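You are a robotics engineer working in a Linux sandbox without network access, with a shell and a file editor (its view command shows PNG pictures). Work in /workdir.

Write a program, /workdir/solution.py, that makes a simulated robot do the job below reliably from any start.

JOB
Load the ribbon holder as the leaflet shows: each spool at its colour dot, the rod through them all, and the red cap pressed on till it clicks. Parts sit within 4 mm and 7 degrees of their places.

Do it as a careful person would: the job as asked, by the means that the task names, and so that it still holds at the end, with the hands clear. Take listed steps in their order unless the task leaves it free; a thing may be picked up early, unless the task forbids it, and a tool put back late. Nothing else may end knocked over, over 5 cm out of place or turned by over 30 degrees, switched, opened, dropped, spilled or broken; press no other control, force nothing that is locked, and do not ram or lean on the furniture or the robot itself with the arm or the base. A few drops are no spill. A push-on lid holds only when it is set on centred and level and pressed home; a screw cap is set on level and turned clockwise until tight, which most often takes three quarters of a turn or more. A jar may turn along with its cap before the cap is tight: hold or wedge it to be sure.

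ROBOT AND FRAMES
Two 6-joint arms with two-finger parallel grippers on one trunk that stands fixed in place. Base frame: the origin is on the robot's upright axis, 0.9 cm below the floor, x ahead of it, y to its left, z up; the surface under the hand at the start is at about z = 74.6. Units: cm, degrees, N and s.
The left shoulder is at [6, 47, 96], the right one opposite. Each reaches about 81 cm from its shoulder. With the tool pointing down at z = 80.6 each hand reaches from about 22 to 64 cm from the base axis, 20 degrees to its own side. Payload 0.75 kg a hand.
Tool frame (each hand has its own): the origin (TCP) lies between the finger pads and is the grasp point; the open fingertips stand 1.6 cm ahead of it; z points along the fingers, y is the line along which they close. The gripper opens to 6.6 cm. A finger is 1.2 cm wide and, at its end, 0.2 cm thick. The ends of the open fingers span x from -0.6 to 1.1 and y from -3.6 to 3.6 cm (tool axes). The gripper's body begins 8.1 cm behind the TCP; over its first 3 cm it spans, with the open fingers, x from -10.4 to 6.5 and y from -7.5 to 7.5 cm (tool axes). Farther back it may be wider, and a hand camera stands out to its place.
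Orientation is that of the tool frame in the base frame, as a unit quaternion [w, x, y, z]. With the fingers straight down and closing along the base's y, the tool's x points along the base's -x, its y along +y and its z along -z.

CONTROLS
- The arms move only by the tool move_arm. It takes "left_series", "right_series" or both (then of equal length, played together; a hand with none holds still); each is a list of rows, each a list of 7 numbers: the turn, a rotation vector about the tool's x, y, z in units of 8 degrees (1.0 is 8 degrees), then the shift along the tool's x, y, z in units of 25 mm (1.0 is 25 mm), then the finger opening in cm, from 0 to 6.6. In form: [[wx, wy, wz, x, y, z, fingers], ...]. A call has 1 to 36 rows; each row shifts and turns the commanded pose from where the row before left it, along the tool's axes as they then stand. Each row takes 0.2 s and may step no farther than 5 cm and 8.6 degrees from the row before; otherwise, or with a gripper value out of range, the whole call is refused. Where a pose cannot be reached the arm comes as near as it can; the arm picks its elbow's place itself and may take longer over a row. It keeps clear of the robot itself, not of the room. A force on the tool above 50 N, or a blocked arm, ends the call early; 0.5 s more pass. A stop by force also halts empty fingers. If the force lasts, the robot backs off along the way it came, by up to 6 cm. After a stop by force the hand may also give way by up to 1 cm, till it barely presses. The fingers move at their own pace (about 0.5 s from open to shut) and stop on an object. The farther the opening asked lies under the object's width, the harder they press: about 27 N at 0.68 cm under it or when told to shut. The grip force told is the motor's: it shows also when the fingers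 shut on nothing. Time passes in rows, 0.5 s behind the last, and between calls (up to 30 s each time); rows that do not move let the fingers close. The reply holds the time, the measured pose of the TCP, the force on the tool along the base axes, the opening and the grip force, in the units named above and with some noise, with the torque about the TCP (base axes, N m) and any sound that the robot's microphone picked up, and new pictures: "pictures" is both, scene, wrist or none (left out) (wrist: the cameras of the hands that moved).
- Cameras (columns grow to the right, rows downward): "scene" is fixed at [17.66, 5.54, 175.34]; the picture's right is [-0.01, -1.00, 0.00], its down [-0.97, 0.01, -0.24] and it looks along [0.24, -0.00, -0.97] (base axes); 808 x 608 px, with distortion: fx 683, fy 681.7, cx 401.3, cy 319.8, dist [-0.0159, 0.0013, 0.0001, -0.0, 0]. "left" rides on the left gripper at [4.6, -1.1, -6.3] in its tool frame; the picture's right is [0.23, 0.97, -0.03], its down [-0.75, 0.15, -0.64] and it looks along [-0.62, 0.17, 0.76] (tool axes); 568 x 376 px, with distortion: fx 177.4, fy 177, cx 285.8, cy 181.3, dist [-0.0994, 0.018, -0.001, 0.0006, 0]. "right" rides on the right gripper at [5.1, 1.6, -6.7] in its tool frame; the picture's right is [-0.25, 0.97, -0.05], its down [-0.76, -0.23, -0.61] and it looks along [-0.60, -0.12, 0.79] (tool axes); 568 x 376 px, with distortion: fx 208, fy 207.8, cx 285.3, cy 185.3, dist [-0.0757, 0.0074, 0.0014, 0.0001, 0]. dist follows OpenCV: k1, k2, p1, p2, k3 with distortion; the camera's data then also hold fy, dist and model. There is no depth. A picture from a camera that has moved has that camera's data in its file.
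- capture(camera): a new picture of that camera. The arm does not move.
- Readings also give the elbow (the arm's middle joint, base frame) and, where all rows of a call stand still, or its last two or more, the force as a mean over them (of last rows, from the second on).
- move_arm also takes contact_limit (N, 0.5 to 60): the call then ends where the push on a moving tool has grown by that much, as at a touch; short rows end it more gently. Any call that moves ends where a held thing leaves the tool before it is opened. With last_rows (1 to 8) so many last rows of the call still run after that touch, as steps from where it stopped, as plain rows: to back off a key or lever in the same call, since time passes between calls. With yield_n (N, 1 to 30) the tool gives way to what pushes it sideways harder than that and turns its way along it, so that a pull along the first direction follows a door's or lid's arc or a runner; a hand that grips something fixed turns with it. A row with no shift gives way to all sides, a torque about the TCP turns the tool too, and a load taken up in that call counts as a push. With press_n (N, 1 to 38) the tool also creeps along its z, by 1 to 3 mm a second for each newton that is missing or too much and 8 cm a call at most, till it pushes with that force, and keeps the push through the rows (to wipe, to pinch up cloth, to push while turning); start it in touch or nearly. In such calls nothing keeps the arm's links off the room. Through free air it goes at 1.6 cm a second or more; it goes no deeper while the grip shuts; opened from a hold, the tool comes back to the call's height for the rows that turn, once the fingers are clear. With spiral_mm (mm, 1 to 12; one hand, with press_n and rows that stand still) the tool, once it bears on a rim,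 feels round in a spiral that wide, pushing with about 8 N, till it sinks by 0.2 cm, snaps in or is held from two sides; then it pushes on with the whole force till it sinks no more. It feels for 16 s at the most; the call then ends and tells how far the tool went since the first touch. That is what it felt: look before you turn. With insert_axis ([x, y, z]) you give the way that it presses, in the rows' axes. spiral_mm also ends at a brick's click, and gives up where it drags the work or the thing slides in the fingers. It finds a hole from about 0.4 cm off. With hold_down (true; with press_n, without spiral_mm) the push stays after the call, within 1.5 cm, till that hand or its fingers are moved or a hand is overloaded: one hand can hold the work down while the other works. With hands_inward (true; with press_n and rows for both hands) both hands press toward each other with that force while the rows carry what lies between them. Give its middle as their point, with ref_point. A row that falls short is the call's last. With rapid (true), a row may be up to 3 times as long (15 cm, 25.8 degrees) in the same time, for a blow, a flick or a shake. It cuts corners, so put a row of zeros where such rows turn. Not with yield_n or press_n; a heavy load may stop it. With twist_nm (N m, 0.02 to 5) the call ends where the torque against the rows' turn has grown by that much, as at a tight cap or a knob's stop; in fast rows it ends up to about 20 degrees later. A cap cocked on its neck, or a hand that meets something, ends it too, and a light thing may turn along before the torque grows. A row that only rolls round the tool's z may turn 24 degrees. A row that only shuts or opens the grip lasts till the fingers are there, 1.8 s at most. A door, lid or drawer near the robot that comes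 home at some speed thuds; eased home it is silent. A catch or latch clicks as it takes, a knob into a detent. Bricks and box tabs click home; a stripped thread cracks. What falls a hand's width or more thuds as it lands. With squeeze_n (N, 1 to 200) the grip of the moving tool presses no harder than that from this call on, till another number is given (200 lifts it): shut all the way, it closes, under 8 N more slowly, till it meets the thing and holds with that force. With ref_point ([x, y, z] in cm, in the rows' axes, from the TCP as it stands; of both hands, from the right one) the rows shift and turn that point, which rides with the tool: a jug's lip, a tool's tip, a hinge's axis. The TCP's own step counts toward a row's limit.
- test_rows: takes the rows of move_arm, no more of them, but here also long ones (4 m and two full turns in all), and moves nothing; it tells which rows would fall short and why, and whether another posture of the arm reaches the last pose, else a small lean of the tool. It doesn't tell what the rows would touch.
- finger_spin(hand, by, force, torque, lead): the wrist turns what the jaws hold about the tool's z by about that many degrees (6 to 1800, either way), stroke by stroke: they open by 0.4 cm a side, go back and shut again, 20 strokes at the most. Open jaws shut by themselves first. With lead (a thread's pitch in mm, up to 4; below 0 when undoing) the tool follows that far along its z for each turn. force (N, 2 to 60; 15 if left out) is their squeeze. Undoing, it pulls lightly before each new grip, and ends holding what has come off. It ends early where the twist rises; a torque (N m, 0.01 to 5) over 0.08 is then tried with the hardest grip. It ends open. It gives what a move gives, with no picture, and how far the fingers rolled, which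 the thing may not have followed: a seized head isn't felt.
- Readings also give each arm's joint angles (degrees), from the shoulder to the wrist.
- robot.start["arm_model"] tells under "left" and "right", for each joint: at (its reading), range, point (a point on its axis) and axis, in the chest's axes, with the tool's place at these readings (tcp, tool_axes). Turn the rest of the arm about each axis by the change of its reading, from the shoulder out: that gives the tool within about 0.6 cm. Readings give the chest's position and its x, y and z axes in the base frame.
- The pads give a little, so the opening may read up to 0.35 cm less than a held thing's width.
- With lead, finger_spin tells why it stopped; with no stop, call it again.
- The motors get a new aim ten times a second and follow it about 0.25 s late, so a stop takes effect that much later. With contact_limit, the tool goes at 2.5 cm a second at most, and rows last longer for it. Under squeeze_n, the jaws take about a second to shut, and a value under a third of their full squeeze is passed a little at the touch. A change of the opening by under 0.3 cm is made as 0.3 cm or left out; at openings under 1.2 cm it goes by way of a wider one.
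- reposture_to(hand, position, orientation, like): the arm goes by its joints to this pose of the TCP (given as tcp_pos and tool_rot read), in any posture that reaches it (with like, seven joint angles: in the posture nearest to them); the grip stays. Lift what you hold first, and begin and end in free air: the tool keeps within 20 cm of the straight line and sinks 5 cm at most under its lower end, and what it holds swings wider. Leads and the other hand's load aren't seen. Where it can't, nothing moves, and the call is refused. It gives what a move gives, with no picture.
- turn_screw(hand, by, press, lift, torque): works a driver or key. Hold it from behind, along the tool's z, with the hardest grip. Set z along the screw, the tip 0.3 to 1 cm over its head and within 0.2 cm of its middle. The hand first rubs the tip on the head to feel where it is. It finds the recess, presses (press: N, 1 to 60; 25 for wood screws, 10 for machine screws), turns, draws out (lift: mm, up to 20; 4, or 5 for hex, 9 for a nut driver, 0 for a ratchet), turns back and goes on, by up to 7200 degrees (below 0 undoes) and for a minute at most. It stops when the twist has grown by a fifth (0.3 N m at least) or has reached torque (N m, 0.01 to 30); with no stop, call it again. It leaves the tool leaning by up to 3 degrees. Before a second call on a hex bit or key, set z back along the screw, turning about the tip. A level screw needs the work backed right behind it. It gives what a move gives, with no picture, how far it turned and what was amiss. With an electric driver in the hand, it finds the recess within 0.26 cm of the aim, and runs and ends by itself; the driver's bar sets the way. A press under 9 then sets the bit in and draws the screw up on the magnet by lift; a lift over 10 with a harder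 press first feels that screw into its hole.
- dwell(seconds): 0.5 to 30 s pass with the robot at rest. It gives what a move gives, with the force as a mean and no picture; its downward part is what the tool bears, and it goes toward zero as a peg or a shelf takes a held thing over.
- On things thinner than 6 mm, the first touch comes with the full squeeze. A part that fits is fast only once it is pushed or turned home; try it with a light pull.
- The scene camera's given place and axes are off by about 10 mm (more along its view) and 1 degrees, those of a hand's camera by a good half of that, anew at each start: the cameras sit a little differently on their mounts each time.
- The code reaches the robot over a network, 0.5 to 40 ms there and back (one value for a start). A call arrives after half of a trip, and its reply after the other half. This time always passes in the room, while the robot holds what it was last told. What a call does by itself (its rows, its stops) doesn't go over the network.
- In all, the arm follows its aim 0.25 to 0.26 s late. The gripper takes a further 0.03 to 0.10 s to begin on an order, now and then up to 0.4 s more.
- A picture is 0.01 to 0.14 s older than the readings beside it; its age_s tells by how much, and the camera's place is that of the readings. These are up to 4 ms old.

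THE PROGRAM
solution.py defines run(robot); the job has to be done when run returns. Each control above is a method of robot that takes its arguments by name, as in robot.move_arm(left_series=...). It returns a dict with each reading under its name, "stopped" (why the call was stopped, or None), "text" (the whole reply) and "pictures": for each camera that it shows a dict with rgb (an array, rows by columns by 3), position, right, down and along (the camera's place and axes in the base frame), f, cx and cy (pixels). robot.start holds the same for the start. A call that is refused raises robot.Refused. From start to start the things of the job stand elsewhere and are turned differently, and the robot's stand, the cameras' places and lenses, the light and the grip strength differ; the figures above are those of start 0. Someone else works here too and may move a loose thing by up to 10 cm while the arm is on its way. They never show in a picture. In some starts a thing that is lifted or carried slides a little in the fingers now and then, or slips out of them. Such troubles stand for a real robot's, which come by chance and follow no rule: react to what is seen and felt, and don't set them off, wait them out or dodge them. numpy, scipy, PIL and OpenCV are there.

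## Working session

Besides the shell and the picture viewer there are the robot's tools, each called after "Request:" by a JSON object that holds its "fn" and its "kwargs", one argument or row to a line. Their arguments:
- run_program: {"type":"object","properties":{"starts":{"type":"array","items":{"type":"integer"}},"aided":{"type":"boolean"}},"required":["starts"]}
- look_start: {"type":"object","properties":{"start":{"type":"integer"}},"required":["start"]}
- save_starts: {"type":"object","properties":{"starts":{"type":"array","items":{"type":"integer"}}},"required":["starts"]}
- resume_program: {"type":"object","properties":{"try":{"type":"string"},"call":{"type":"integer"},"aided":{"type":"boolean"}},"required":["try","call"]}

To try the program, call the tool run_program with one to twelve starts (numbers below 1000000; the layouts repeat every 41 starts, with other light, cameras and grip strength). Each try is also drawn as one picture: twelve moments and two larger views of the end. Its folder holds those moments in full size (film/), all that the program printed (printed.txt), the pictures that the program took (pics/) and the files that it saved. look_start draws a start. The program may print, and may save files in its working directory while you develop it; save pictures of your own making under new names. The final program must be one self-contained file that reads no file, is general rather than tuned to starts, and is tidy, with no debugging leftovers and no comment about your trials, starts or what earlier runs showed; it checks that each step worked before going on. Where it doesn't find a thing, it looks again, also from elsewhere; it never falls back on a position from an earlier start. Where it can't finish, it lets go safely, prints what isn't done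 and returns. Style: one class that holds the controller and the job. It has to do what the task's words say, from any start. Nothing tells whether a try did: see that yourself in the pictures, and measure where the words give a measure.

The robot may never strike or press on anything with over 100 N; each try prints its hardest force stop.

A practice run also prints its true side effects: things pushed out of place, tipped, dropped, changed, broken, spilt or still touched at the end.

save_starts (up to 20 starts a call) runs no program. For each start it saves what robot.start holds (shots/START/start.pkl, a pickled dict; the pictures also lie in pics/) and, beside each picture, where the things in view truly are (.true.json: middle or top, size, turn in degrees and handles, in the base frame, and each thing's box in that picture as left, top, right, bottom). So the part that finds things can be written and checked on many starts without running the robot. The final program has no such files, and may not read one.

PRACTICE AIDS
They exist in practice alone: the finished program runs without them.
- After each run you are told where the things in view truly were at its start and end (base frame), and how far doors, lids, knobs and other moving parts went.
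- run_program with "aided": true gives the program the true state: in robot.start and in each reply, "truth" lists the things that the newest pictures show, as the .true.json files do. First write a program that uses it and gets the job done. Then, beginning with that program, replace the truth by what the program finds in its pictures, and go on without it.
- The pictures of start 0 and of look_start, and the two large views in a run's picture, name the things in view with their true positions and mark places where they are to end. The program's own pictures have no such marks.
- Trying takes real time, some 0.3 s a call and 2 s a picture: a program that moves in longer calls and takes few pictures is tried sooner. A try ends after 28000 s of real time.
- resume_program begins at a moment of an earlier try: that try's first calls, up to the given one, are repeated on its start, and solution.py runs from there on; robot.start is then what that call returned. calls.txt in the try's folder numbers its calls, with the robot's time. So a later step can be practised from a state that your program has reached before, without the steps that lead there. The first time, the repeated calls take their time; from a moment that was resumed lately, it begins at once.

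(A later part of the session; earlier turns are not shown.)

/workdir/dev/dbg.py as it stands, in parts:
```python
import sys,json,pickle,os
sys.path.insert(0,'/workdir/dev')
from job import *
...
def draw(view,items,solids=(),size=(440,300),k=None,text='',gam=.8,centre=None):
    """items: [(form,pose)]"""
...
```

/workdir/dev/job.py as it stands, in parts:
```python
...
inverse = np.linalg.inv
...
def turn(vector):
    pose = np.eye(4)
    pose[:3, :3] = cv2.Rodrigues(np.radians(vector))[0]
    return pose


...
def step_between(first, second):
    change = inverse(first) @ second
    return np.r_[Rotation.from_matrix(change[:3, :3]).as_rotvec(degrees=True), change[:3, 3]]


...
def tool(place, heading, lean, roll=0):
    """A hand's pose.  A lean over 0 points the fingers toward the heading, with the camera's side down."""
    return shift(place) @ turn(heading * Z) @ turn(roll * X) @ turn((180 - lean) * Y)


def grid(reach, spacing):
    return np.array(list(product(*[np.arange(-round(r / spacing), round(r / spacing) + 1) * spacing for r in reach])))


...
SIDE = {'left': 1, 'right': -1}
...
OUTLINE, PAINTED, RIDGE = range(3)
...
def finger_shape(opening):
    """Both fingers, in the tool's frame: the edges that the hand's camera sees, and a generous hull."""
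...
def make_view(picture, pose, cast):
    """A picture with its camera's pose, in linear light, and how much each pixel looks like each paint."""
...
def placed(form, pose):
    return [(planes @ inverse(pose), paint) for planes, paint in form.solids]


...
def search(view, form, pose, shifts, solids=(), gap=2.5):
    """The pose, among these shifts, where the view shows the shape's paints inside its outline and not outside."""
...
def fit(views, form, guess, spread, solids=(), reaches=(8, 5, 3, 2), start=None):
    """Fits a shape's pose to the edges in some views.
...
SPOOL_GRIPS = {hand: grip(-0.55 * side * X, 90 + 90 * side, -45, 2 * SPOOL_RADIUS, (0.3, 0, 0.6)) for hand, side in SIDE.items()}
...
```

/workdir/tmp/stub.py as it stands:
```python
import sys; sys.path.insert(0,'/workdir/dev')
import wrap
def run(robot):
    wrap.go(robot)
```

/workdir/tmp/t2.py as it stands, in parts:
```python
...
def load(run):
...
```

Request:
{"fn": "run_program", "kwargs": {
  "starts": [400,401,402,403,404,405,406]
}}

```text
start 400: the program ran to its end; ended at 790 s after 369 calls; force stops 0; side effects: none; picture: runs/028_start400/film.png
truly, at the start (base frame, cm): ribbon holder middle [46.8, -2.2, 82.4], turned 100.0 degrees; red ribbon spool middle [40.7, -30.4, 80.5], turned -40.0 degrees; black ribbon spool middle [35.4, -20.4, 80.5], turned 115.0 degrees; blue ribbon spool middle [60.7, -16.2, 80.5], turned 45.0 degrees; green ribbon spool middle [49.0, 31.3, 80.5], turned 145.0 degrees; yellow ribbon spool middle [61.6, 30.1, 80.5], turned -96.0 degrees; ribbon rod middle [39.1, 20.3, 81.5], turned 0.0 degrees; rod end cap middle [38.4, -5.4, 81.1], turned 0.0 degrees; blue project board middle [49.4, 2.9, 80.2], turned -90.0 degrees
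truly, at the end (base frame, cm): ribbon holder middle [47.1, -1.8, 82.4], turned -91.0 degrees; red ribbon spool middle [47.2, 3.2, 83.4], turned 179.0 degrees; black ribbon spool middle [47.1, 0.7, 83.4], turned -1.0 degrees; blue ribbon spool middle [47.1, -1.9, 83.4], turned 179.0 degrees; green ribbon spool middle [47.1, -4.3, 83.4], turned 179.0 degrees; yellow ribbon spool middle [47.0, -6.9, 83.4], turned -1.0 degrees; ribbon rod middle [47.1, -1.4, 83.4], turned -1.0 degrees; rod end cap middle [47.0, -10.0, 83.4], turned -1.0 degrees
The holder is loaded.

start 401: the program ran to its end; ended at 926 s after 423 calls; force stops 0; side effects: none; picture: runs/028_start401/film.png
truly, at the start (base frame, cm): ribbon holder middle [43.4, 0.0, 73.1], turned 73.0 degrees; red ribbon spool middle [55.8, -19.6, 71.2], turned -81.0 degrees; blue ribbon spool middle [42.0, -19.1, 71.2], turned 104.0 degrees; yellow ribbon spool middle [46.1, 27.3, 71.2], turned -27.0 degrees; black ribbon spool middle [50.2, 13.6, 71.2], turned 115.0 degrees; green ribbon spool middle [45.5, -25.9, 71.2], turned 109.0 degrees; ribbon rod middle [33.8, 15.3, 72.3], turned 3.0 degrees; rod end cap middle [34.7, -9.2, 71.8], turned 3.0 degrees; blue project board middle [44.6, -0.6, 70.9], turned -87.0 degrees; leaflet middle [73.1, -1.5, 82.9], turned -86.0 degrees
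truly, at the end (base frame, cm): ribbon holder middle [41.3, -0.3, 73.1], turned -90.0 degrees; red ribbon spool middle [41.3, 4.5, 74.0], turned -180.0 degrees; blue ribbon spool middle [41.3, 2.1, 74.1], turned 0.0 degrees; yellow ribbon spool middle [41.3, -0.3, 74.0], turned 0.0 degrees; black ribbon spool middle [41.3, -2.6, 74.0], turned 0.0 degrees; green ribbon spool middle [41.3, -5.1, 74.0], turned 0.0 degrees; ribbon rod middle [41.3, 0.0, 74.0], turned 0.0 degrees; rod end cap middle [41.3, -8.2, 74.0], turned -180.0 degrees
Trouble: the yellow spool does not go into its slot.
The holder is loaded.

start 402: the program ran to its end; ended at 808 s after 367 calls; force stops 0; side effects: none; picture: runs/028_start402/film.png
truly, at the start (base frame, cm): ribbon holder middle [37.6, -10.3, 73.4], turned -89.0 degrees; red ribbon spool middle [36.3, -33.1, 71.4], turned 168.0 degrees; green ribbon spool middle [41.3, -23.7, 71.4], turned -128.0 degrees; blue ribbon spool middle [47.6, 29.2, 71.4], turned 104.0 degrees; yellow ribbon spool middle [57.3, 20.6, 71.2], turned -47.0 degrees; black ribbon spool middle [27.6, -27.2, 71.4], turned 133.0 degrees; ribbon rod middle [28.0, 10.3, 72.5], turned -1.0 degrees; rod end cap middle [26.9, -15.4, 72.0], turned -1.0 degrees; blue project board middle [38.0, -7.3, 71.1], turned -91.0 degrees; leaflet middle [68.9, -8.0, 83.0], turned -82.0 degrees
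truly, at the end (base frame, cm): ribbon holder middle [36.5, -4.7, 73.4], turned -90.0 degrees; red ribbon spool middle [36.5, 0.3, 74.4], turned 0.0 degrees; green ribbon spool middle [36.5, -2.3, 74.4], turned 0.0 degrees; blue ribbon spool middle [36.5, -4.8, 74.4], turned 0.0 degrees; yellow ribbon spool middle [36.5, -7.2, 74.4], turned -180.0 degrees; black ribbon spool middle [36.5, -9.8, 74.4], turned -180.0 degrees; ribbon rod middle [36.5, -4.4, 74.4], turned 0.0 degrees; rod end cap middle [36.5, -13.0, 74.4], turned -180.0 degrees
The holder is loaded.

start 403: the program ran to its end; ended at 957 s after 450 calls; force stops 0; side effects: none; picture: runs/028_start403/film.png
truly, at the start (base frame, cm): ribbon holder middle [44.2, -6.0, 81.5], turned 1.0 degrees; red ribbon spool middle [60.4, 7.3, 79.6], turned 16.0 degrees; black ribbon spool middle [35.3, -29.6, 79.6], turned -126.0 degrees; green ribbon spool middle [51.9, -29.5, 79.6], turned -26.0 degrees; yellow ribbon spool middle [39.9, -38.2, 79.6], turned -73.0 degrees; blue ribbon spool middle [57.5, 25.5, 79.6], turned -108.0 degrees; ribbon rod middle [39.9, 10.6, 80.6], turned -5.0 degrees; rod end cap middle [37.2, -15.3, 80.1], turned -5.0 degrees; blue project board middle [48.5, -7.7, 79.2], turned -95.0 degrees; leaflet middle [76.6, -5.7, 91.2], turned -95.0 degrees
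truly, at the end (base frame, cm): ribbon holder middle [47.4, -3.3, 81.5], turned -92.0 degrees; red ribbon spool middle [47.6, 1.7, 82.4], turned 178.0 degrees; black ribbon spool middle [47.5, -0.8, 82.4], turned 178.0 degrees; green ribbon spool middle [47.4, -3.3, 82.4], turned -2.0 degrees; ribbon rod middle [47.4, -3.0, 82.4], turned -2.0 degrees
Trouble: the yellow spool does not go into its slot.
Trouble: the rod is not where it was.
Trouble: the rod is not where it was.
Trouble: the rod is not where it was.
The holder is loaded.

start 404: the program ran to its end; ended at 774 s after 359 calls; force stops 0; side effects: none; picture: runs/028_start404/film.png
truly, at the start (base frame, cm): ribbon holder middle [45.0, -9.1, 77.5], turned 11.0 degrees; red ribbon spool middle [47.8, -34.0, 75.5], turned 52.0 degrees; black ribbon spool middle [46.5, 5.4, 75.5], turned 23.0 degrees; green ribbon spool middle [35.7, -20.7, 75.5], turned 47.0 degrees; yellow ribbon spool middle [50.7, 22.0, 75.5], turned 180.0 degrees; blue ribbon spool middle [39.0, -30.9, 75.5], turned -139.0 degrees; ribbon rod middle [31.5, 13.9, 76.6], turned 174.0 degrees; rod end cap middle [28.3, -11.2, 76.1], turned -6.0 degrees; blue project board middle [40.1, -4.2, 75.2], turned -96.0 degrees; leaflet middle [67.9, -7.1, 87.1], turned -96.0 degrees
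truly, at the end (base frame, cm): ribbon holder middle [40.2, -5.3, 77.5], turned -91.0 degrees; red ribbon spool middle [40.3, -0.3, 78.5], turned 179.0 degrees; black ribbon spool middle [40.2, -2.8, 78.5], turned 179.0 degrees; green ribbon spool middle [40.2, -5.3, 78.5], turned 179.0 degrees; yellow ribbon spool middle [40.1, -7.8, 78.5], turned 179.0 degrees; blue ribbon spool middle [40.1, -10.3, 78.5], turned -1.0 degrees; ribbon rod middle [40.2, -5.1, 78.5], turned -1.0 degrees; rod end cap middle [40.0, -13.6, 78.5], turned 179.0 degrees
The holder is loaded.

start 405: the program ran to its end; ended at 853 s after 380 calls; force stops 0; side effects: none; picture: runs/028_start405/film.png
truly, at the start (base frame, cm): ribbon holder middle [50.8, 3.1, 80.4], turned -178.0 degrees; red ribbon spool middle [62.5, -10.6, 78.6], turned 9.0 degrees; green ribbon spool middle [57.3, 18.9, 78.6], turned 159.0 degrees; yellow ribbon spool middle [49.2, -5.4, 78.6], turned -30.0 degrees; black ribbon spool middle [58.2, -24.0, 78.6], turned 39.0 degrees; blue ribbon spool middle [54.6, 37.1, 78.6], turned 20.0 degrees; ribbon rod middle [38.2, 19.7, 79.6], turned 4.0 degrees; rod end cap middle [39.3, -6.3, 79.1], turned 4.0 degrees; blue project board middle [49.0, 2.9, 78.3], turned -86.0 degrees
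truly, at the end (base frame, cm): ribbon holder middle [49.1, -1.0, 80.4], turned -93.0 degrees; red ribbon spool middle [49.4, 4.0, 81.3], turned 177.0 degrees; green ribbon spool middle [49.3, 1.4, 81.3], turned -3.0 degrees; yellow ribbon spool middle [49.1, -1.1, 81.3], turned 177.0 degrees; ribbon rod middle [49.2, -0.8, 81.3], turned -3.0 degrees
Trouble: the yellow spool is not where it was.
The holder is loaded.

start 406: the program ran to its end; ended at 801 s after 360 calls; force stops 0; side effects: none; picture: runs/028_start406/film.png
truly, at the start (base frame, cm): ribbon holder middle [45.8, 3.5, 73.2], turned 176.0 degrees; red ribbon spool middle [55.1, -12.6, 71.3], turned 41.0 degrees; yellow ribbon spool middle [47.0, 21.7, 71.3], turned 166.0 degrees; green ribbon spool middle [35.3, -11.7, 71.3], turned -7.0 degrees; black ribbon spool middle [39.5, -22.5, 71.3], turned -54.0 degrees; blue ribbon spool middle [45.8, 34.4, 71.3], turned 99.0 degrees; ribbon rod middle [28.6, 22.2, 72.3], turned 7.0 degrees; rod end cap middle [31.1, -3.2, 71.8], turned 6.0 degrees; blue project board middle [40.5, 6.3, 71.0], turned -83.0 degrees; leaflet middle [70.3, 3.2, 82.9], turned -87.0 degrees
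truly, at the end (base frame, cm): ribbon holder middle [41.9, -0.1, 73.2], turned -89.0 degrees; red ribbon spool middle [41.8, 5.0, 74.1], turned 1.0 degrees; yellow ribbon spool middle [41.8, 2.5, 74.1], turned -179.0 degrees; green ribbon spool middle [41.9, -0.1, 74.1], turned -179.0 degrees; black ribbon spool middle [41.9, -2.6, 74.1], turned -179.0 degrees; blue ribbon spool middle [42.0, -5.1, 74.1], turned -179.0 degrees; ribbon rod middle [41.9, 0.3, 74.1], turned 1.0 degrees; rod end cap middle [42.0, -8.2, 74.1], turned 1.0 degrees
Trouble: the green spool is not where it was.
The holder is loaded.
```

```bash
cd /workdir && cp solution.py tmp/final_028.py && cp tmp/stub.py solution.py && ls runs/028_start401 runs/028_start401/pics | head -20; head -5 runs/028_start401/calls.txt | cut -c1-300; ls runs/028_start401/pics/*.png | wc -l; cat tmp/pp.py
```

```text
runs/028_start401:
calls.txt
film
film.png
pics
printed.txt
solution.py

runs/028_start401/pics:
000_left.json
000_left.png
000_right.json
000_right.png
000_scene.json
000_scene.png
001_left.json
001_left.png
002_right.json
002_right.png
005_scene.json
1 0.8 s move_arm
2 1.6 s move_arm
3 6.9 s move_arm
4 6.9 s capture
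5 9.8 s move_arm
104
import sys,pickle,cv2,numpy as np
# pp.py run cols call...
L=pickle.load(open('runs/%s/log.pkl'%sys.argv[1].replace('_','_start'),'rb'));c=int(sys.argv[2]);I=[]
for n in map(int,sys.argv[3:]):
    for k,p in L[n][2]['pictures'].items():
        im=cv2.resize(np.ascontiguousarray(p['rgb'][...,::-1]),(568,376));cv2.putText(im,f'{n} {k}',(4,16),0,.5,(0,255,255));I.append(im)
I+=[I[0]*0]*(-len(I)%c);cv2.imwrite('tmp/v.png',np.vstack([np.hstack(I[i:i+c]) for i in range(0,len(I),c)]))
```

Request:
{"fn": "run_program", "kwargs": {
  "starts": [401,403],
  "aided": true
}}

```text
start 401: the program ran to its end; ended at 831 s after 369 calls; force stops 0; side effects: none; picture: runs/029_start401/film.png
truly, at the start (base frame, cm): ribbon holder middle [43.4, 0.0, 73.1], turned 73.0 degrees; red ribbon spool middle [55.8, -19.6, 71.2], turned -81.0 degrees; blue ribbon spool middle [42.0, -19.1, 71.2], turned 104.0 degrees; yellow ribbon spool middle [46.1, 27.3, 71.2], turned -27.0 degrees; black ribbon spool middle [50.2, 13.6, 71.2], turned 115.0 degrees; green ribbon spool middle [45.5, -25.9, 71.2], turned 109.0 degrees; ribbon rod middle [33.8, 15.3, 72.3], turned 3.0 degrees; rod end cap middle [34.7, -9.2, 71.8], turned 3.0 degrees; blue project board middle [44.6, -0.6, 70.9], turned -87.0 degrees; leaflet middle [73.1, -1.5, 82.9], turned -86.0 degrees
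truly, at the end (base frame, cm): ribbon holder middle [41.5, 0.0, 73.1], turned -90.0 degrees; red ribbon spool middle [41.5, 4.8, 74.0], turned 180.0 degrees; blue ribbon spool middle [41.5, 2.4, 74.0], turned 0.0 degrees; yellow ribbon spool middle [41.5, 0.0, 74.0], turned 0.0 degrees; black ribbon spool middle [41.5, -2.4, 74.0], turned 0.0 degrees; green ribbon spool middle [41.5, -4.8, 74.0], turned 0.0 degrees; ribbon rod middle [41.6, 0.3, 74.1], turned 0.0 degrees; rod end cap middle [41.5, -7.8, 74.1], turned 180.0 degrees
The holder is loaded.
calls 369 real 771 cpu 30 sim 830.9

start 403: the program ran to its end; ended at 761 s after 353 calls; force stops 0; side effects: none; picture: runs/029_start403/film.png
truly, at the start (base frame, cm): ribbon holder middle [44.2, -6.0, 81.5], turned 1.0 degrees; red ribbon spool middle [60.4, 7.3, 79.6], turned 16.0 degrees; black ribbon spool middle [35.3, -29.6, 79.6], turned -126.0 degrees; green ribbon spool middle [51.9, -29.5, 79.6], turned -26.0 degrees; yellow ribbon spool middle [39.9, -38.2, 79.6], turned -73.0 degrees; blue ribbon spool middle [57.5, 25.5, 79.6], turned -108.0 degrees; ribbon rod middle [39.9, 10.6, 80.6], turned -5.0 degrees; rod end cap middle [37.2, -15.3, 80.1], turned -5.0 degrees; blue project board middle [48.5, -7.7, 79.2], turned -95.0 degrees; leaflet middle [76.6, -5.7, 91.2], turned -95.0 degrees
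truly, at the end (base frame, cm): ribbon holder middle [47.3, -2.7, 81.5], turned -90.0 degrees; red ribbon spool middle [47.3, 2.3, 82.4], turned 180.0 degrees; black ribbon spool middle [47.3, -0.2, 82.4], turned 180.0 degrees; green ribbon spool middle [47.3, -2.8, 82.4], turned 0.0 degrees; ribbon rod middle [47.3, -2.4, 82.4], turned 0.0 degrees
The holder is loaded.
calls 353 real 700 cpu 29 sim 761.0
```

```bash
cd /workdir && for r in 401 403; do ls runs/028_start$r/pics/*.png | sed 's/.*\///; s/.png//; s/_left/l/; s/_right/r/; s/_scene/s/' | tr '\n' ' '; echo; echo; done; cat runs/028_start401/pics/001_left.json; cat > tmp/up.py <<'EOF'
import sys,glob,cv2,numpy as np
# up.py run cols width n...   (pictures of an unaided run)
c=int(sys.argv[2]);w=int(sys.argv[3]);I=[]
fs=sorted(glob.glob('runs/%s/pics/*.png'%sys.argv[1].replace('_','_start')))
for a in sys.argv[4:]:
    lo,hi=(list(map(int,a.split('-')))*2)[:2]
    for f in fs:
        n=f.split('/')[-1]
        if lo<=int(n[:3])<=hi:
            im=cv2.resize(cv2.imread(f),(w,w*376//568),interpolation=cv2.INTER_AREA);cv2.putText(im,n[:-4],(4,14),0,.45,(0,0,255));I.append(im)
I+=[I[0]*0]*(-len(I)%c);cv2.imwrite('tmp/v.png',np.vstack([np.hstack(I[i:i+c]) for i in range(0,len(I),c)]))
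EOF
```

```text
000l 000r 000s 001l 002r 005s 007r 010r 014r 019r 022r 025r 028r 031r 035l 038l 041l 044l 046l 049l 052l 056r 061l 064l 067l 084l 088r 093r 107l 111r 113r 118r 124r 126r 131r 141l 145r 147r 150r 156r 158r 163r 173l 176l 178l 182l 188l 190l 194l 199l 201l 205l 212l 214l 219l 224l 236l 238l 240l 245l 250l 252l 255l 264l 267r 269r 273r 279r 281r 285r 294l 296l 298l 301l 307l 309l 314l 321l 324l 326l 329l 337r 339r 367r 375l 378r 383l 386l 389r 391r 393r 398r 409r 412l 415l 418r 420r 422r 426r 437l 439l 442l 446l 473l 

000l 000r 000s 001l 002r 005s 007r 010r 012r 015r 018r 020r 023r 025r 030l 035l 039l 042l 045l 048l 050l 055r 058r 060r 066r 083r 087l 090l 094l 100l 102l 107l 118r 121l 124l 127l 133l 135l 140l 151r 153r 155r 158r 164r 166r 170r 179r 181r 184r 188r 193r 195r 201r 210r 212r 214r 217r 223r 225r 230r 236r 239r 244r 250r 252r 258r 263r 272r 274r 276r 280r 286r 288r 293r 302r 306l 308l 311r 314l 317l 321l 324r 327l 329l 335l 338r 341l 343l 349l 358r 360r 388r 396r 398r 400r 403l 405l 408r 411r 413r 418r 429r 433l 435l 439r 441r 443r 448r 459l 461l 465l 469l 498r 

{"position": [27.5, 11.57, 108.66], "right": [-0.2724, 0.9599, 0.0662], "down": [0.7727, 0.1772, 0.6095], "along": [0.5734, 0.2172, -0.79], "f": 194.0, "cx": 268.8, "cy": 189.2, "fy": 193.8, "dist": [-0.1093, 0.0357, 0.0021, 0.0004, 0], "model": "radial", "age_s": 0.046}
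```

```bash
cd /workdir && rm -f tmp/v.png && python3 tmp/up.py 028_401 5 380 178 205-314
```

```text
(no output)
```

View /workdir/tmp/v.png

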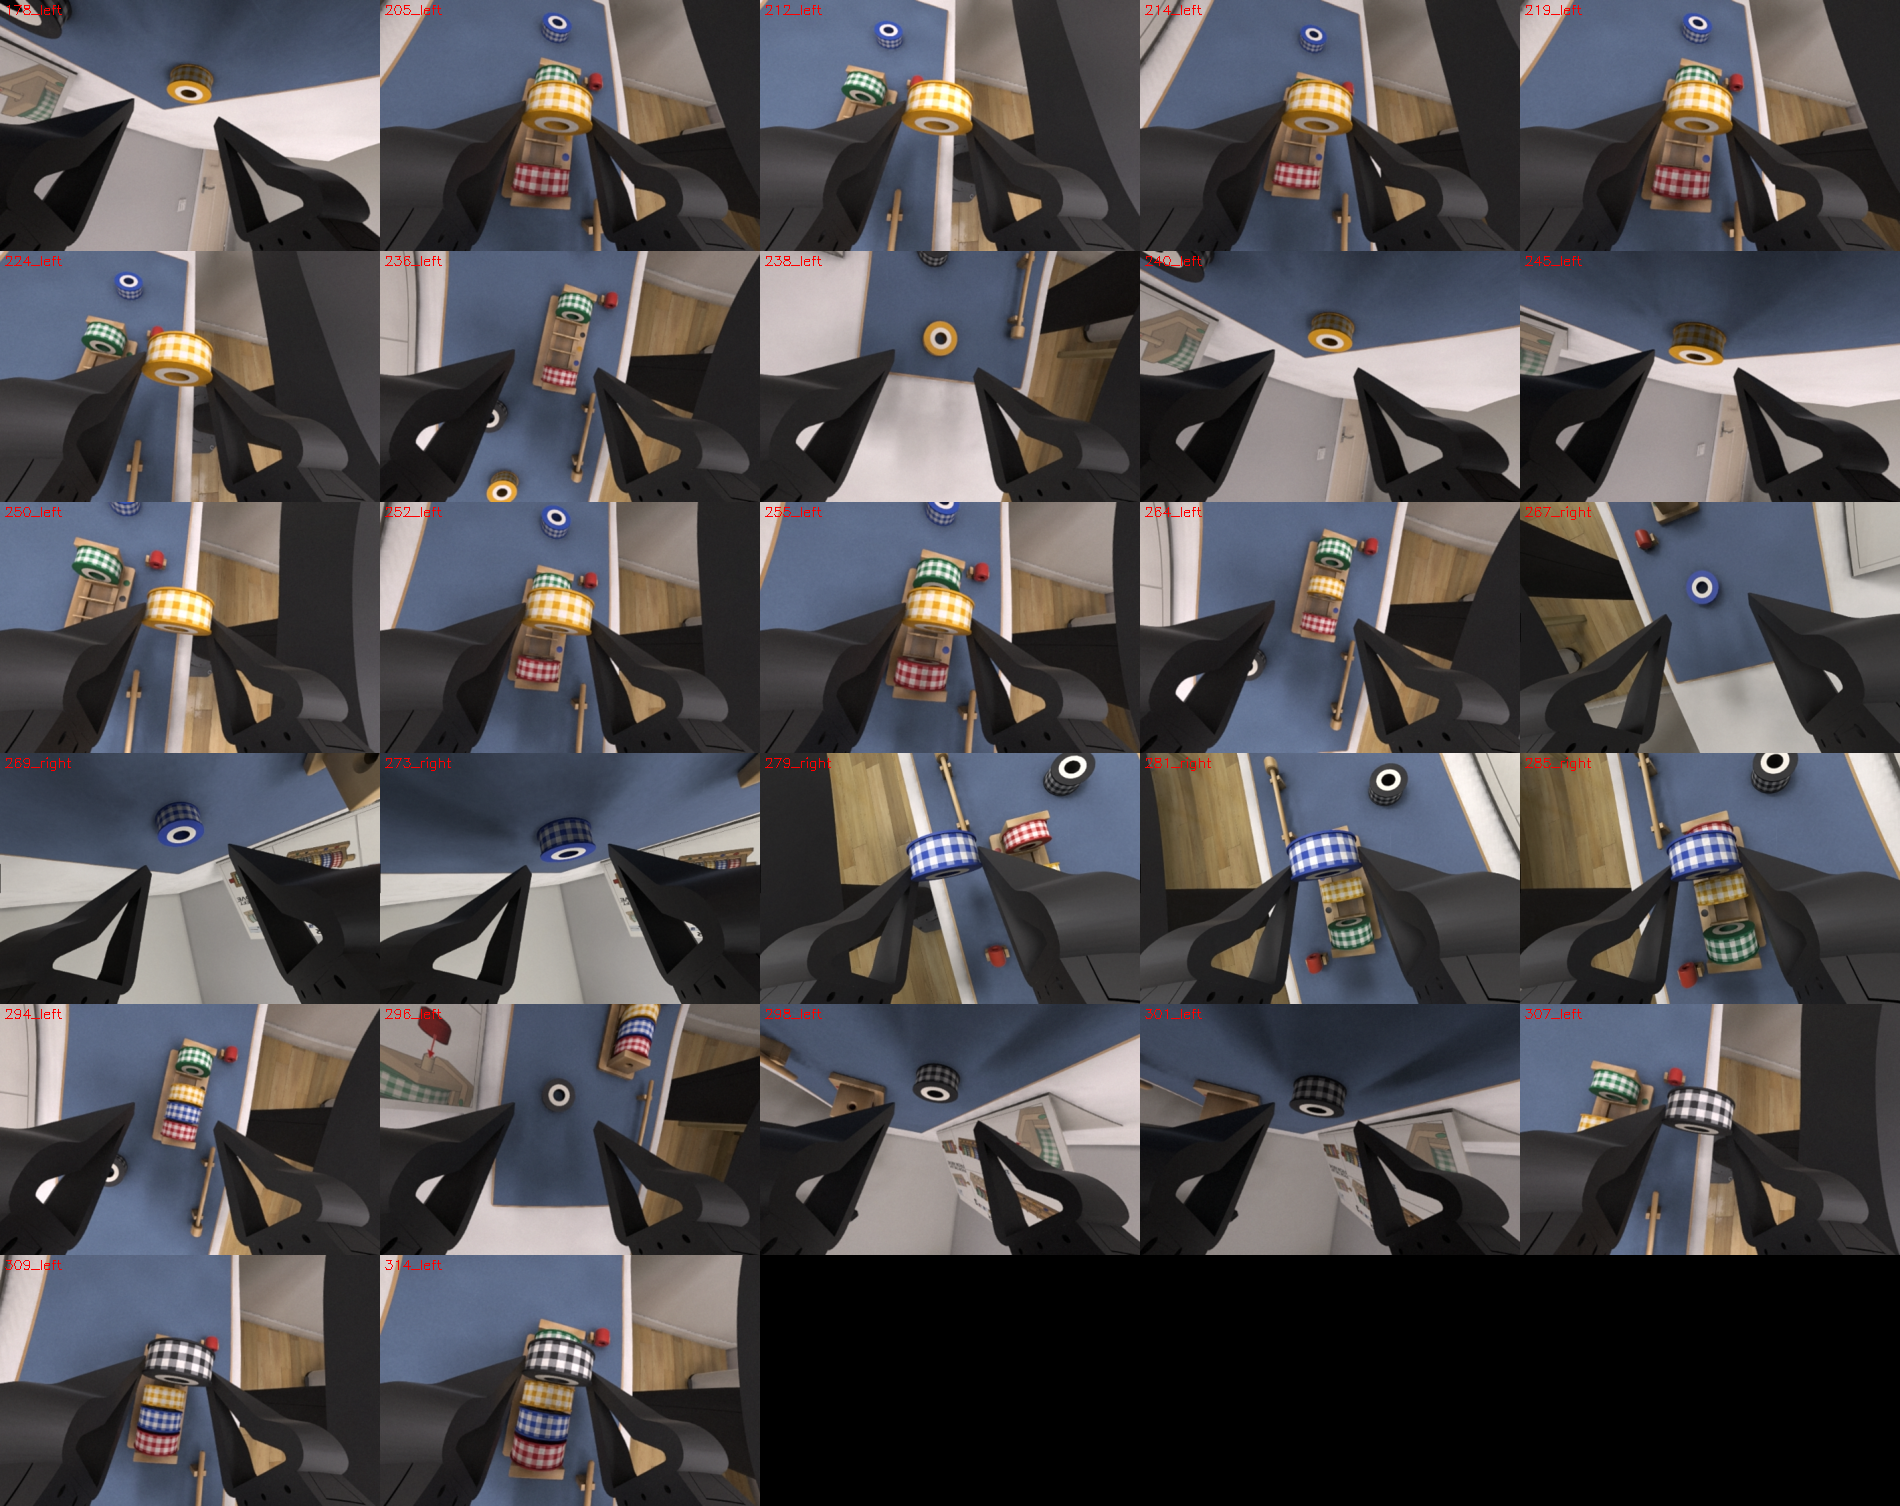

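```bash
cd /workdir && ls runs/029_start401/*.pkl runs/029_start403/*.pkl | tr '\n' ' '; cat dev/dbg.py | head -50; cat > tmp/ug.py <<'EOF'
import sys;sys.path.insert(0,'/workdir/dev')
from dbg import *
import json,glob
run,ref=sys.argv[1].replace('_','_start'),sys.argv[2].replace('_','_start')
st=sorted(glob.glob(f'runs/{ref}/state_*.pkl'),key=lambda s:int(s.split('_')[-1][:-4]))[2];S=pickle.load(open(st,'rb'))
colour=int(sys.argv[3]);I=[]
for n in sys.argv[4:]:
    f=glob.glob(f'runs/{run}/pics/{int(n):03d}_*.png')[0];hand=f.split('_')[-1][:-4]
    p=json.load(open(f[:-3]+'json'));p['rgb']=cv2.imread(f)[...,::-1].copy()
    arm=S['arms'][hand];H=tool((40,0,90),90*SIDE[hand],-45)
    view=make_view(p,H@arm.mount,S['casts'][hand]);view.blinds=placed(finger_shape(5.1*S['scale'][1]),H)
    spool=S['shapes'][colour];guess=H@inverse(SPOOL_GRIPS[hand].pose)
    unclear = (spool.edges[:, 0] * SIDE[hand] < 0) & (abs(spool.edges[:, 1]) < 1.8) & (spool.edges[:, -1] == OUTLINE)
    form = SimpleNamespace(edges=spool.edges[~unclear], solids=spool.solids)
    shifts = grid((0.9, 0, 0.9), 0.06) @ H[:3, :3].T
    starts = [search(view, form, guess @ turn(tilt * Y), shifts, gap=1.5)[0] for tilt in (0, -5, 5, -10, 10, -16, 16)]
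    fits = [fit([view], form, start, np.array([0.01, 3, 2, 0.5, 0.1, 0.5]), reaches=(4, 3, 2)) for start in starts]
    found = max(fits, key=lambda found: found.count - 4 * np.sqrt(abs(step_between(guess, found.pose)[1])))
    print(n,hand,found.count,round(found.share,2),step_between(guess,found.pose),[(f.count,round(step_between(guess,f.pose)[1],1)) for f in fits])
    I.append(draw(view,[(form,found.pose)],(),size=(500,376),text=n))
I+=[I[0]*0]*(-len(I)%3);cv2.imwrite('tmp/v.png',np.vstack([np.hstack(I[i:i+3]) for i in range(0,len(I),3)]))
print(S['scale'])
EOF
rm -f tmp/v.png; OMP_NUM_THREADS=1 python3 tmp/ug.py 028_401 029_401 3 188 199 212 224 250
```

```text
runs/029_start401/log.pkl runs/029_start401/state_113.pkl runs/029_start401/state_143.pkl runs/029_start401/state_170.pkl runs/029_start401/state_198.pkl runs/029_start401/state_223.pkl runs/029_start401/state_272.pkl runs/029_start401/state_342.pkl runs/029_start401/state_43.pkl runs/029_start401/state_63.pkl runs/029_start401/state_82.pkl runs/029_start403/log.pkl runs/029_start403/state_118.pkl runs/029_start403/state_146.pkl runs/029_start403/state_173.pkl runs/029_start403/state_199.pkl runs/029_start403/state_252.pkl runs/029_start403/state_322.pkl runs/029_start403/state_42.pkl runs/029_start403/state_62.pkl runs/029_start403/state_91.pkl import sys,json,pickle,os
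sys.path.insert(0,'/workdir/dev')
from job import *
import job
np.set_printoptions(precision=2,suppress=True,linewidth=200)
def campose(c):
    T=shift(c['position']);T[:3,:3]=Rotation.from_matrix(np.array([c['right'],c['down'],c['along']]).T).as_matrix();return T
def readpose(d,h):
    q=d[h+'_tool_rot'];T=shift(d[h+'_tcp_pos']);T[:3,:3]=Rotation.from_quat(list(q[1:])+[q[0]]).as_matrix();return T
def start(st): return pickle.load(open(f'/workdir/shots/{st}/start.pkl','rb'))
def truth(st):
    T={}
    for h in('left','right','scene'):
        for t in json.load(open(f'/workdir/shots/{st}/pics/000_{h}.true.json'))['things']: T[t['name']]=t
    return T
def draw(view,items,solids=(),size=(440,300),k=None,text='',gam=.8,centre=None):
    """items: [(form,pose)]"""
    O=[outline(view,f,p,solids) for f,p in items];U=np.vstack([o[1] for o in O]+[np.empty((0,2))])
    H,W=view.brightness.shape
    if len(U)==0: U=np.array([[0,0],[W,H]])
    c=(U.min(0)+U.max(0))/2 if centre is None else np.array(centre,float)
    if k is None: k=min(6,(np.array(size)/(U.max(0)-U.min(0)+24)).min())
    o=c-np.array(size)/2/k
    im=cv2.warpAffine((255*view.light[:,:,::-1]**(gam/2.2)).astype(np.uint8),np.array([[k,0,-k*o[0]],[0,k,-k*o[1]]]),size,flags=cv2.INTER_CUBIC)
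    for pts,px,ac,pa,ki in O:
        if not len(px): continue
        off,ok=find_edges(view,px,ac,pa,ki,2)
        for u,f,g in zip(px,off,ok): cv2.circle(im,tuple(np.rint((u-o)*k).astype(int).tolist()),1,(0,255,0) if g and abs(f)<1 else (0,0,255),-1)
    cv2.putText(im,text,(3,13),0,.45,(0,0,0),3);cv2.putText(im,text,(3,13),0,.45,(0,255,255),1)
    return im
def sheet(ims,cols=4,path='/workdir/tmp/v.png'):
    ims=list(ims)
    while len(ims)%cols: ims.append(ims[0]*0)
    cv2.imwrite(path,np.vstack([np.hstack(ims[i:i+cols]) for i in range(0,len(ims),cols)]))
188 left 66 0.99 [-0.01  0.72 -0.11  0.07  0.04 -0.2 ] [(63, np.float64(0.5)), (59, np.float64(0.4)), (65, np.float64(0.6)), (43, np.float64(-5.0)), (66, np.float64(0.7)), (12, np.float64(-14.8)), (36, np.float64(12.9))]
199 left 115 1.0 [-0.01 10.49 -0.24  0.06  0.04 -0.16] [(78, np.float64(8.9)), (31, np.float64(1.3)), (115, np.float64(10.5)), (20, np.float64(-8.6)), (115, np.float64(10.6)), (8, np.float64(-15.2)), (115, np.float64(10.7))]
212 left 115 1.0 [-0.   10.44 -0.11  0.05  0.05 -0.14] [(80, np.float64(8.7)), (36, np.float64(2.1)), (115, np.float64(10.4)), (20, np.float64(-8.6)), (115, np.float64(10.5)), (9, np.float64(-15.4)), (115, np.float64(10.6))]
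224 left 115 1.0 [-0.   10.49 -0.1   0.05  0.05 -0.14] [(80, np.float64(8.6)), (36, np.float64(2.1)), (115, np.float64(10.5)), (21, np.float64(-9.0)), (115, np.float64(10.6)), (9, np.float64(-15.3)), (115, np.float64(10.7))]
250 left 64 0.98 [ 0.01  0.33 -0.17 -0.01  0.04 -0.11] [(64, np.float64(0.4)), (64, np.float64(0.3)), (63, np.float64(0.6)), (42, np.float64(-7.5)), (64, np.float64(0.6)), (15, np.float64(-14.9)), (31, np.float64(13.2))]
[0.96 0.96 0.96]
```

View /workdir/tmp/v.png

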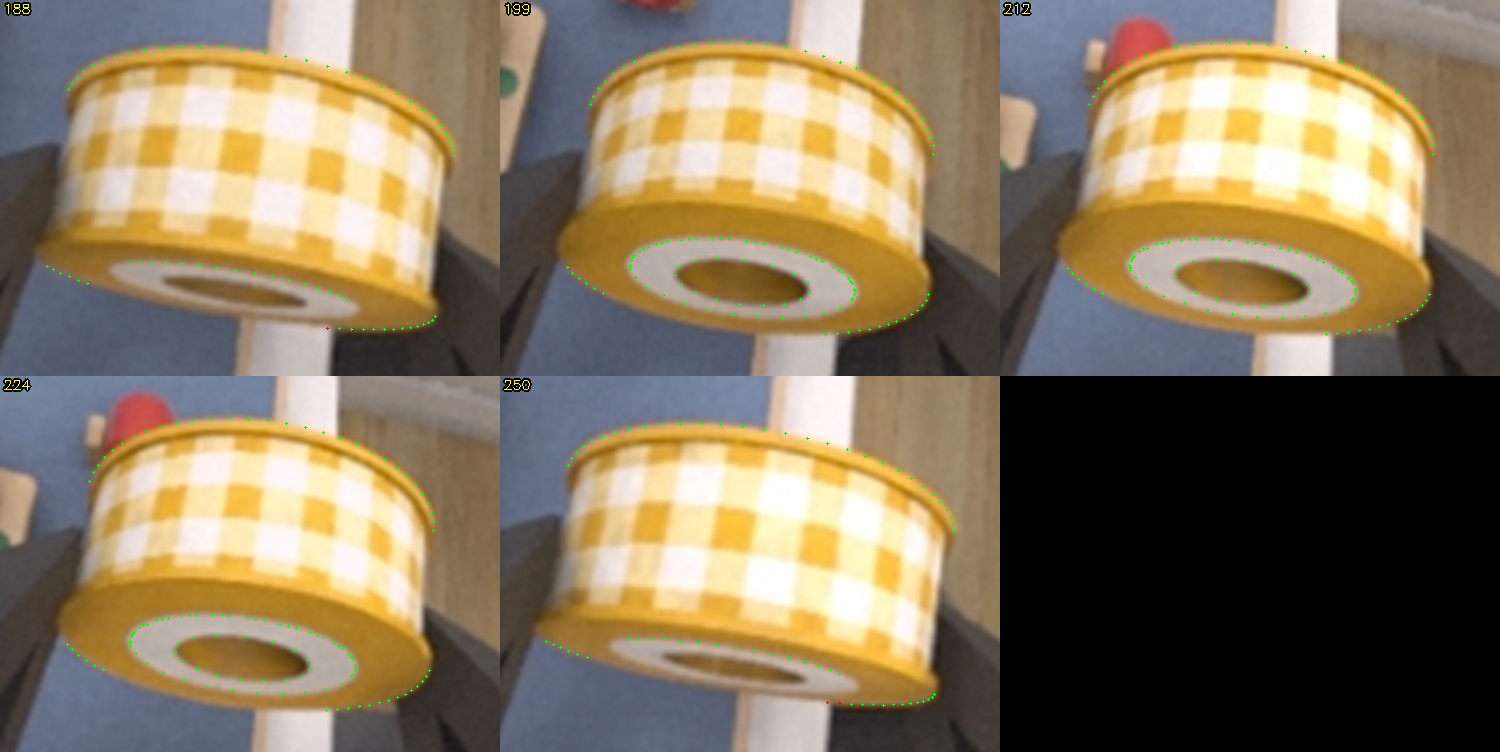

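```bash
cd /workdir && OMP_NUM_THREADS=1 python3 tmp/ug.py 028_403 029_403 3 223 236 250 263 286 | cut -c1-70; rm -f tmp/v.png; python3 tmp/up.py 028_403 4 470 230 244 302-335 498
```

```text
223 right 73 0.97 [ 0.01 -0.09 -0.22  0.18  0.02 -0.07] [(72, np.float
236 right 113 0.99 [ 0.   -5.6  -0.29  0.17  0.01 -0.04] [(113, np.flo
250 right 114 1.0 [ 0.01 -5.67 -0.27  0.17  0.01 -0.04] [(111, np.floa
263 right 113 0.99 [ 0.01 -5.67 -0.24  0.17  0.01 -0.04] [(110, np.flo
286 right 87 0.97 [ 0.01 -0.05 -0.14  0.06  0.02  0.07] [(80, np.float
[1.02 1.   1.  ]
```

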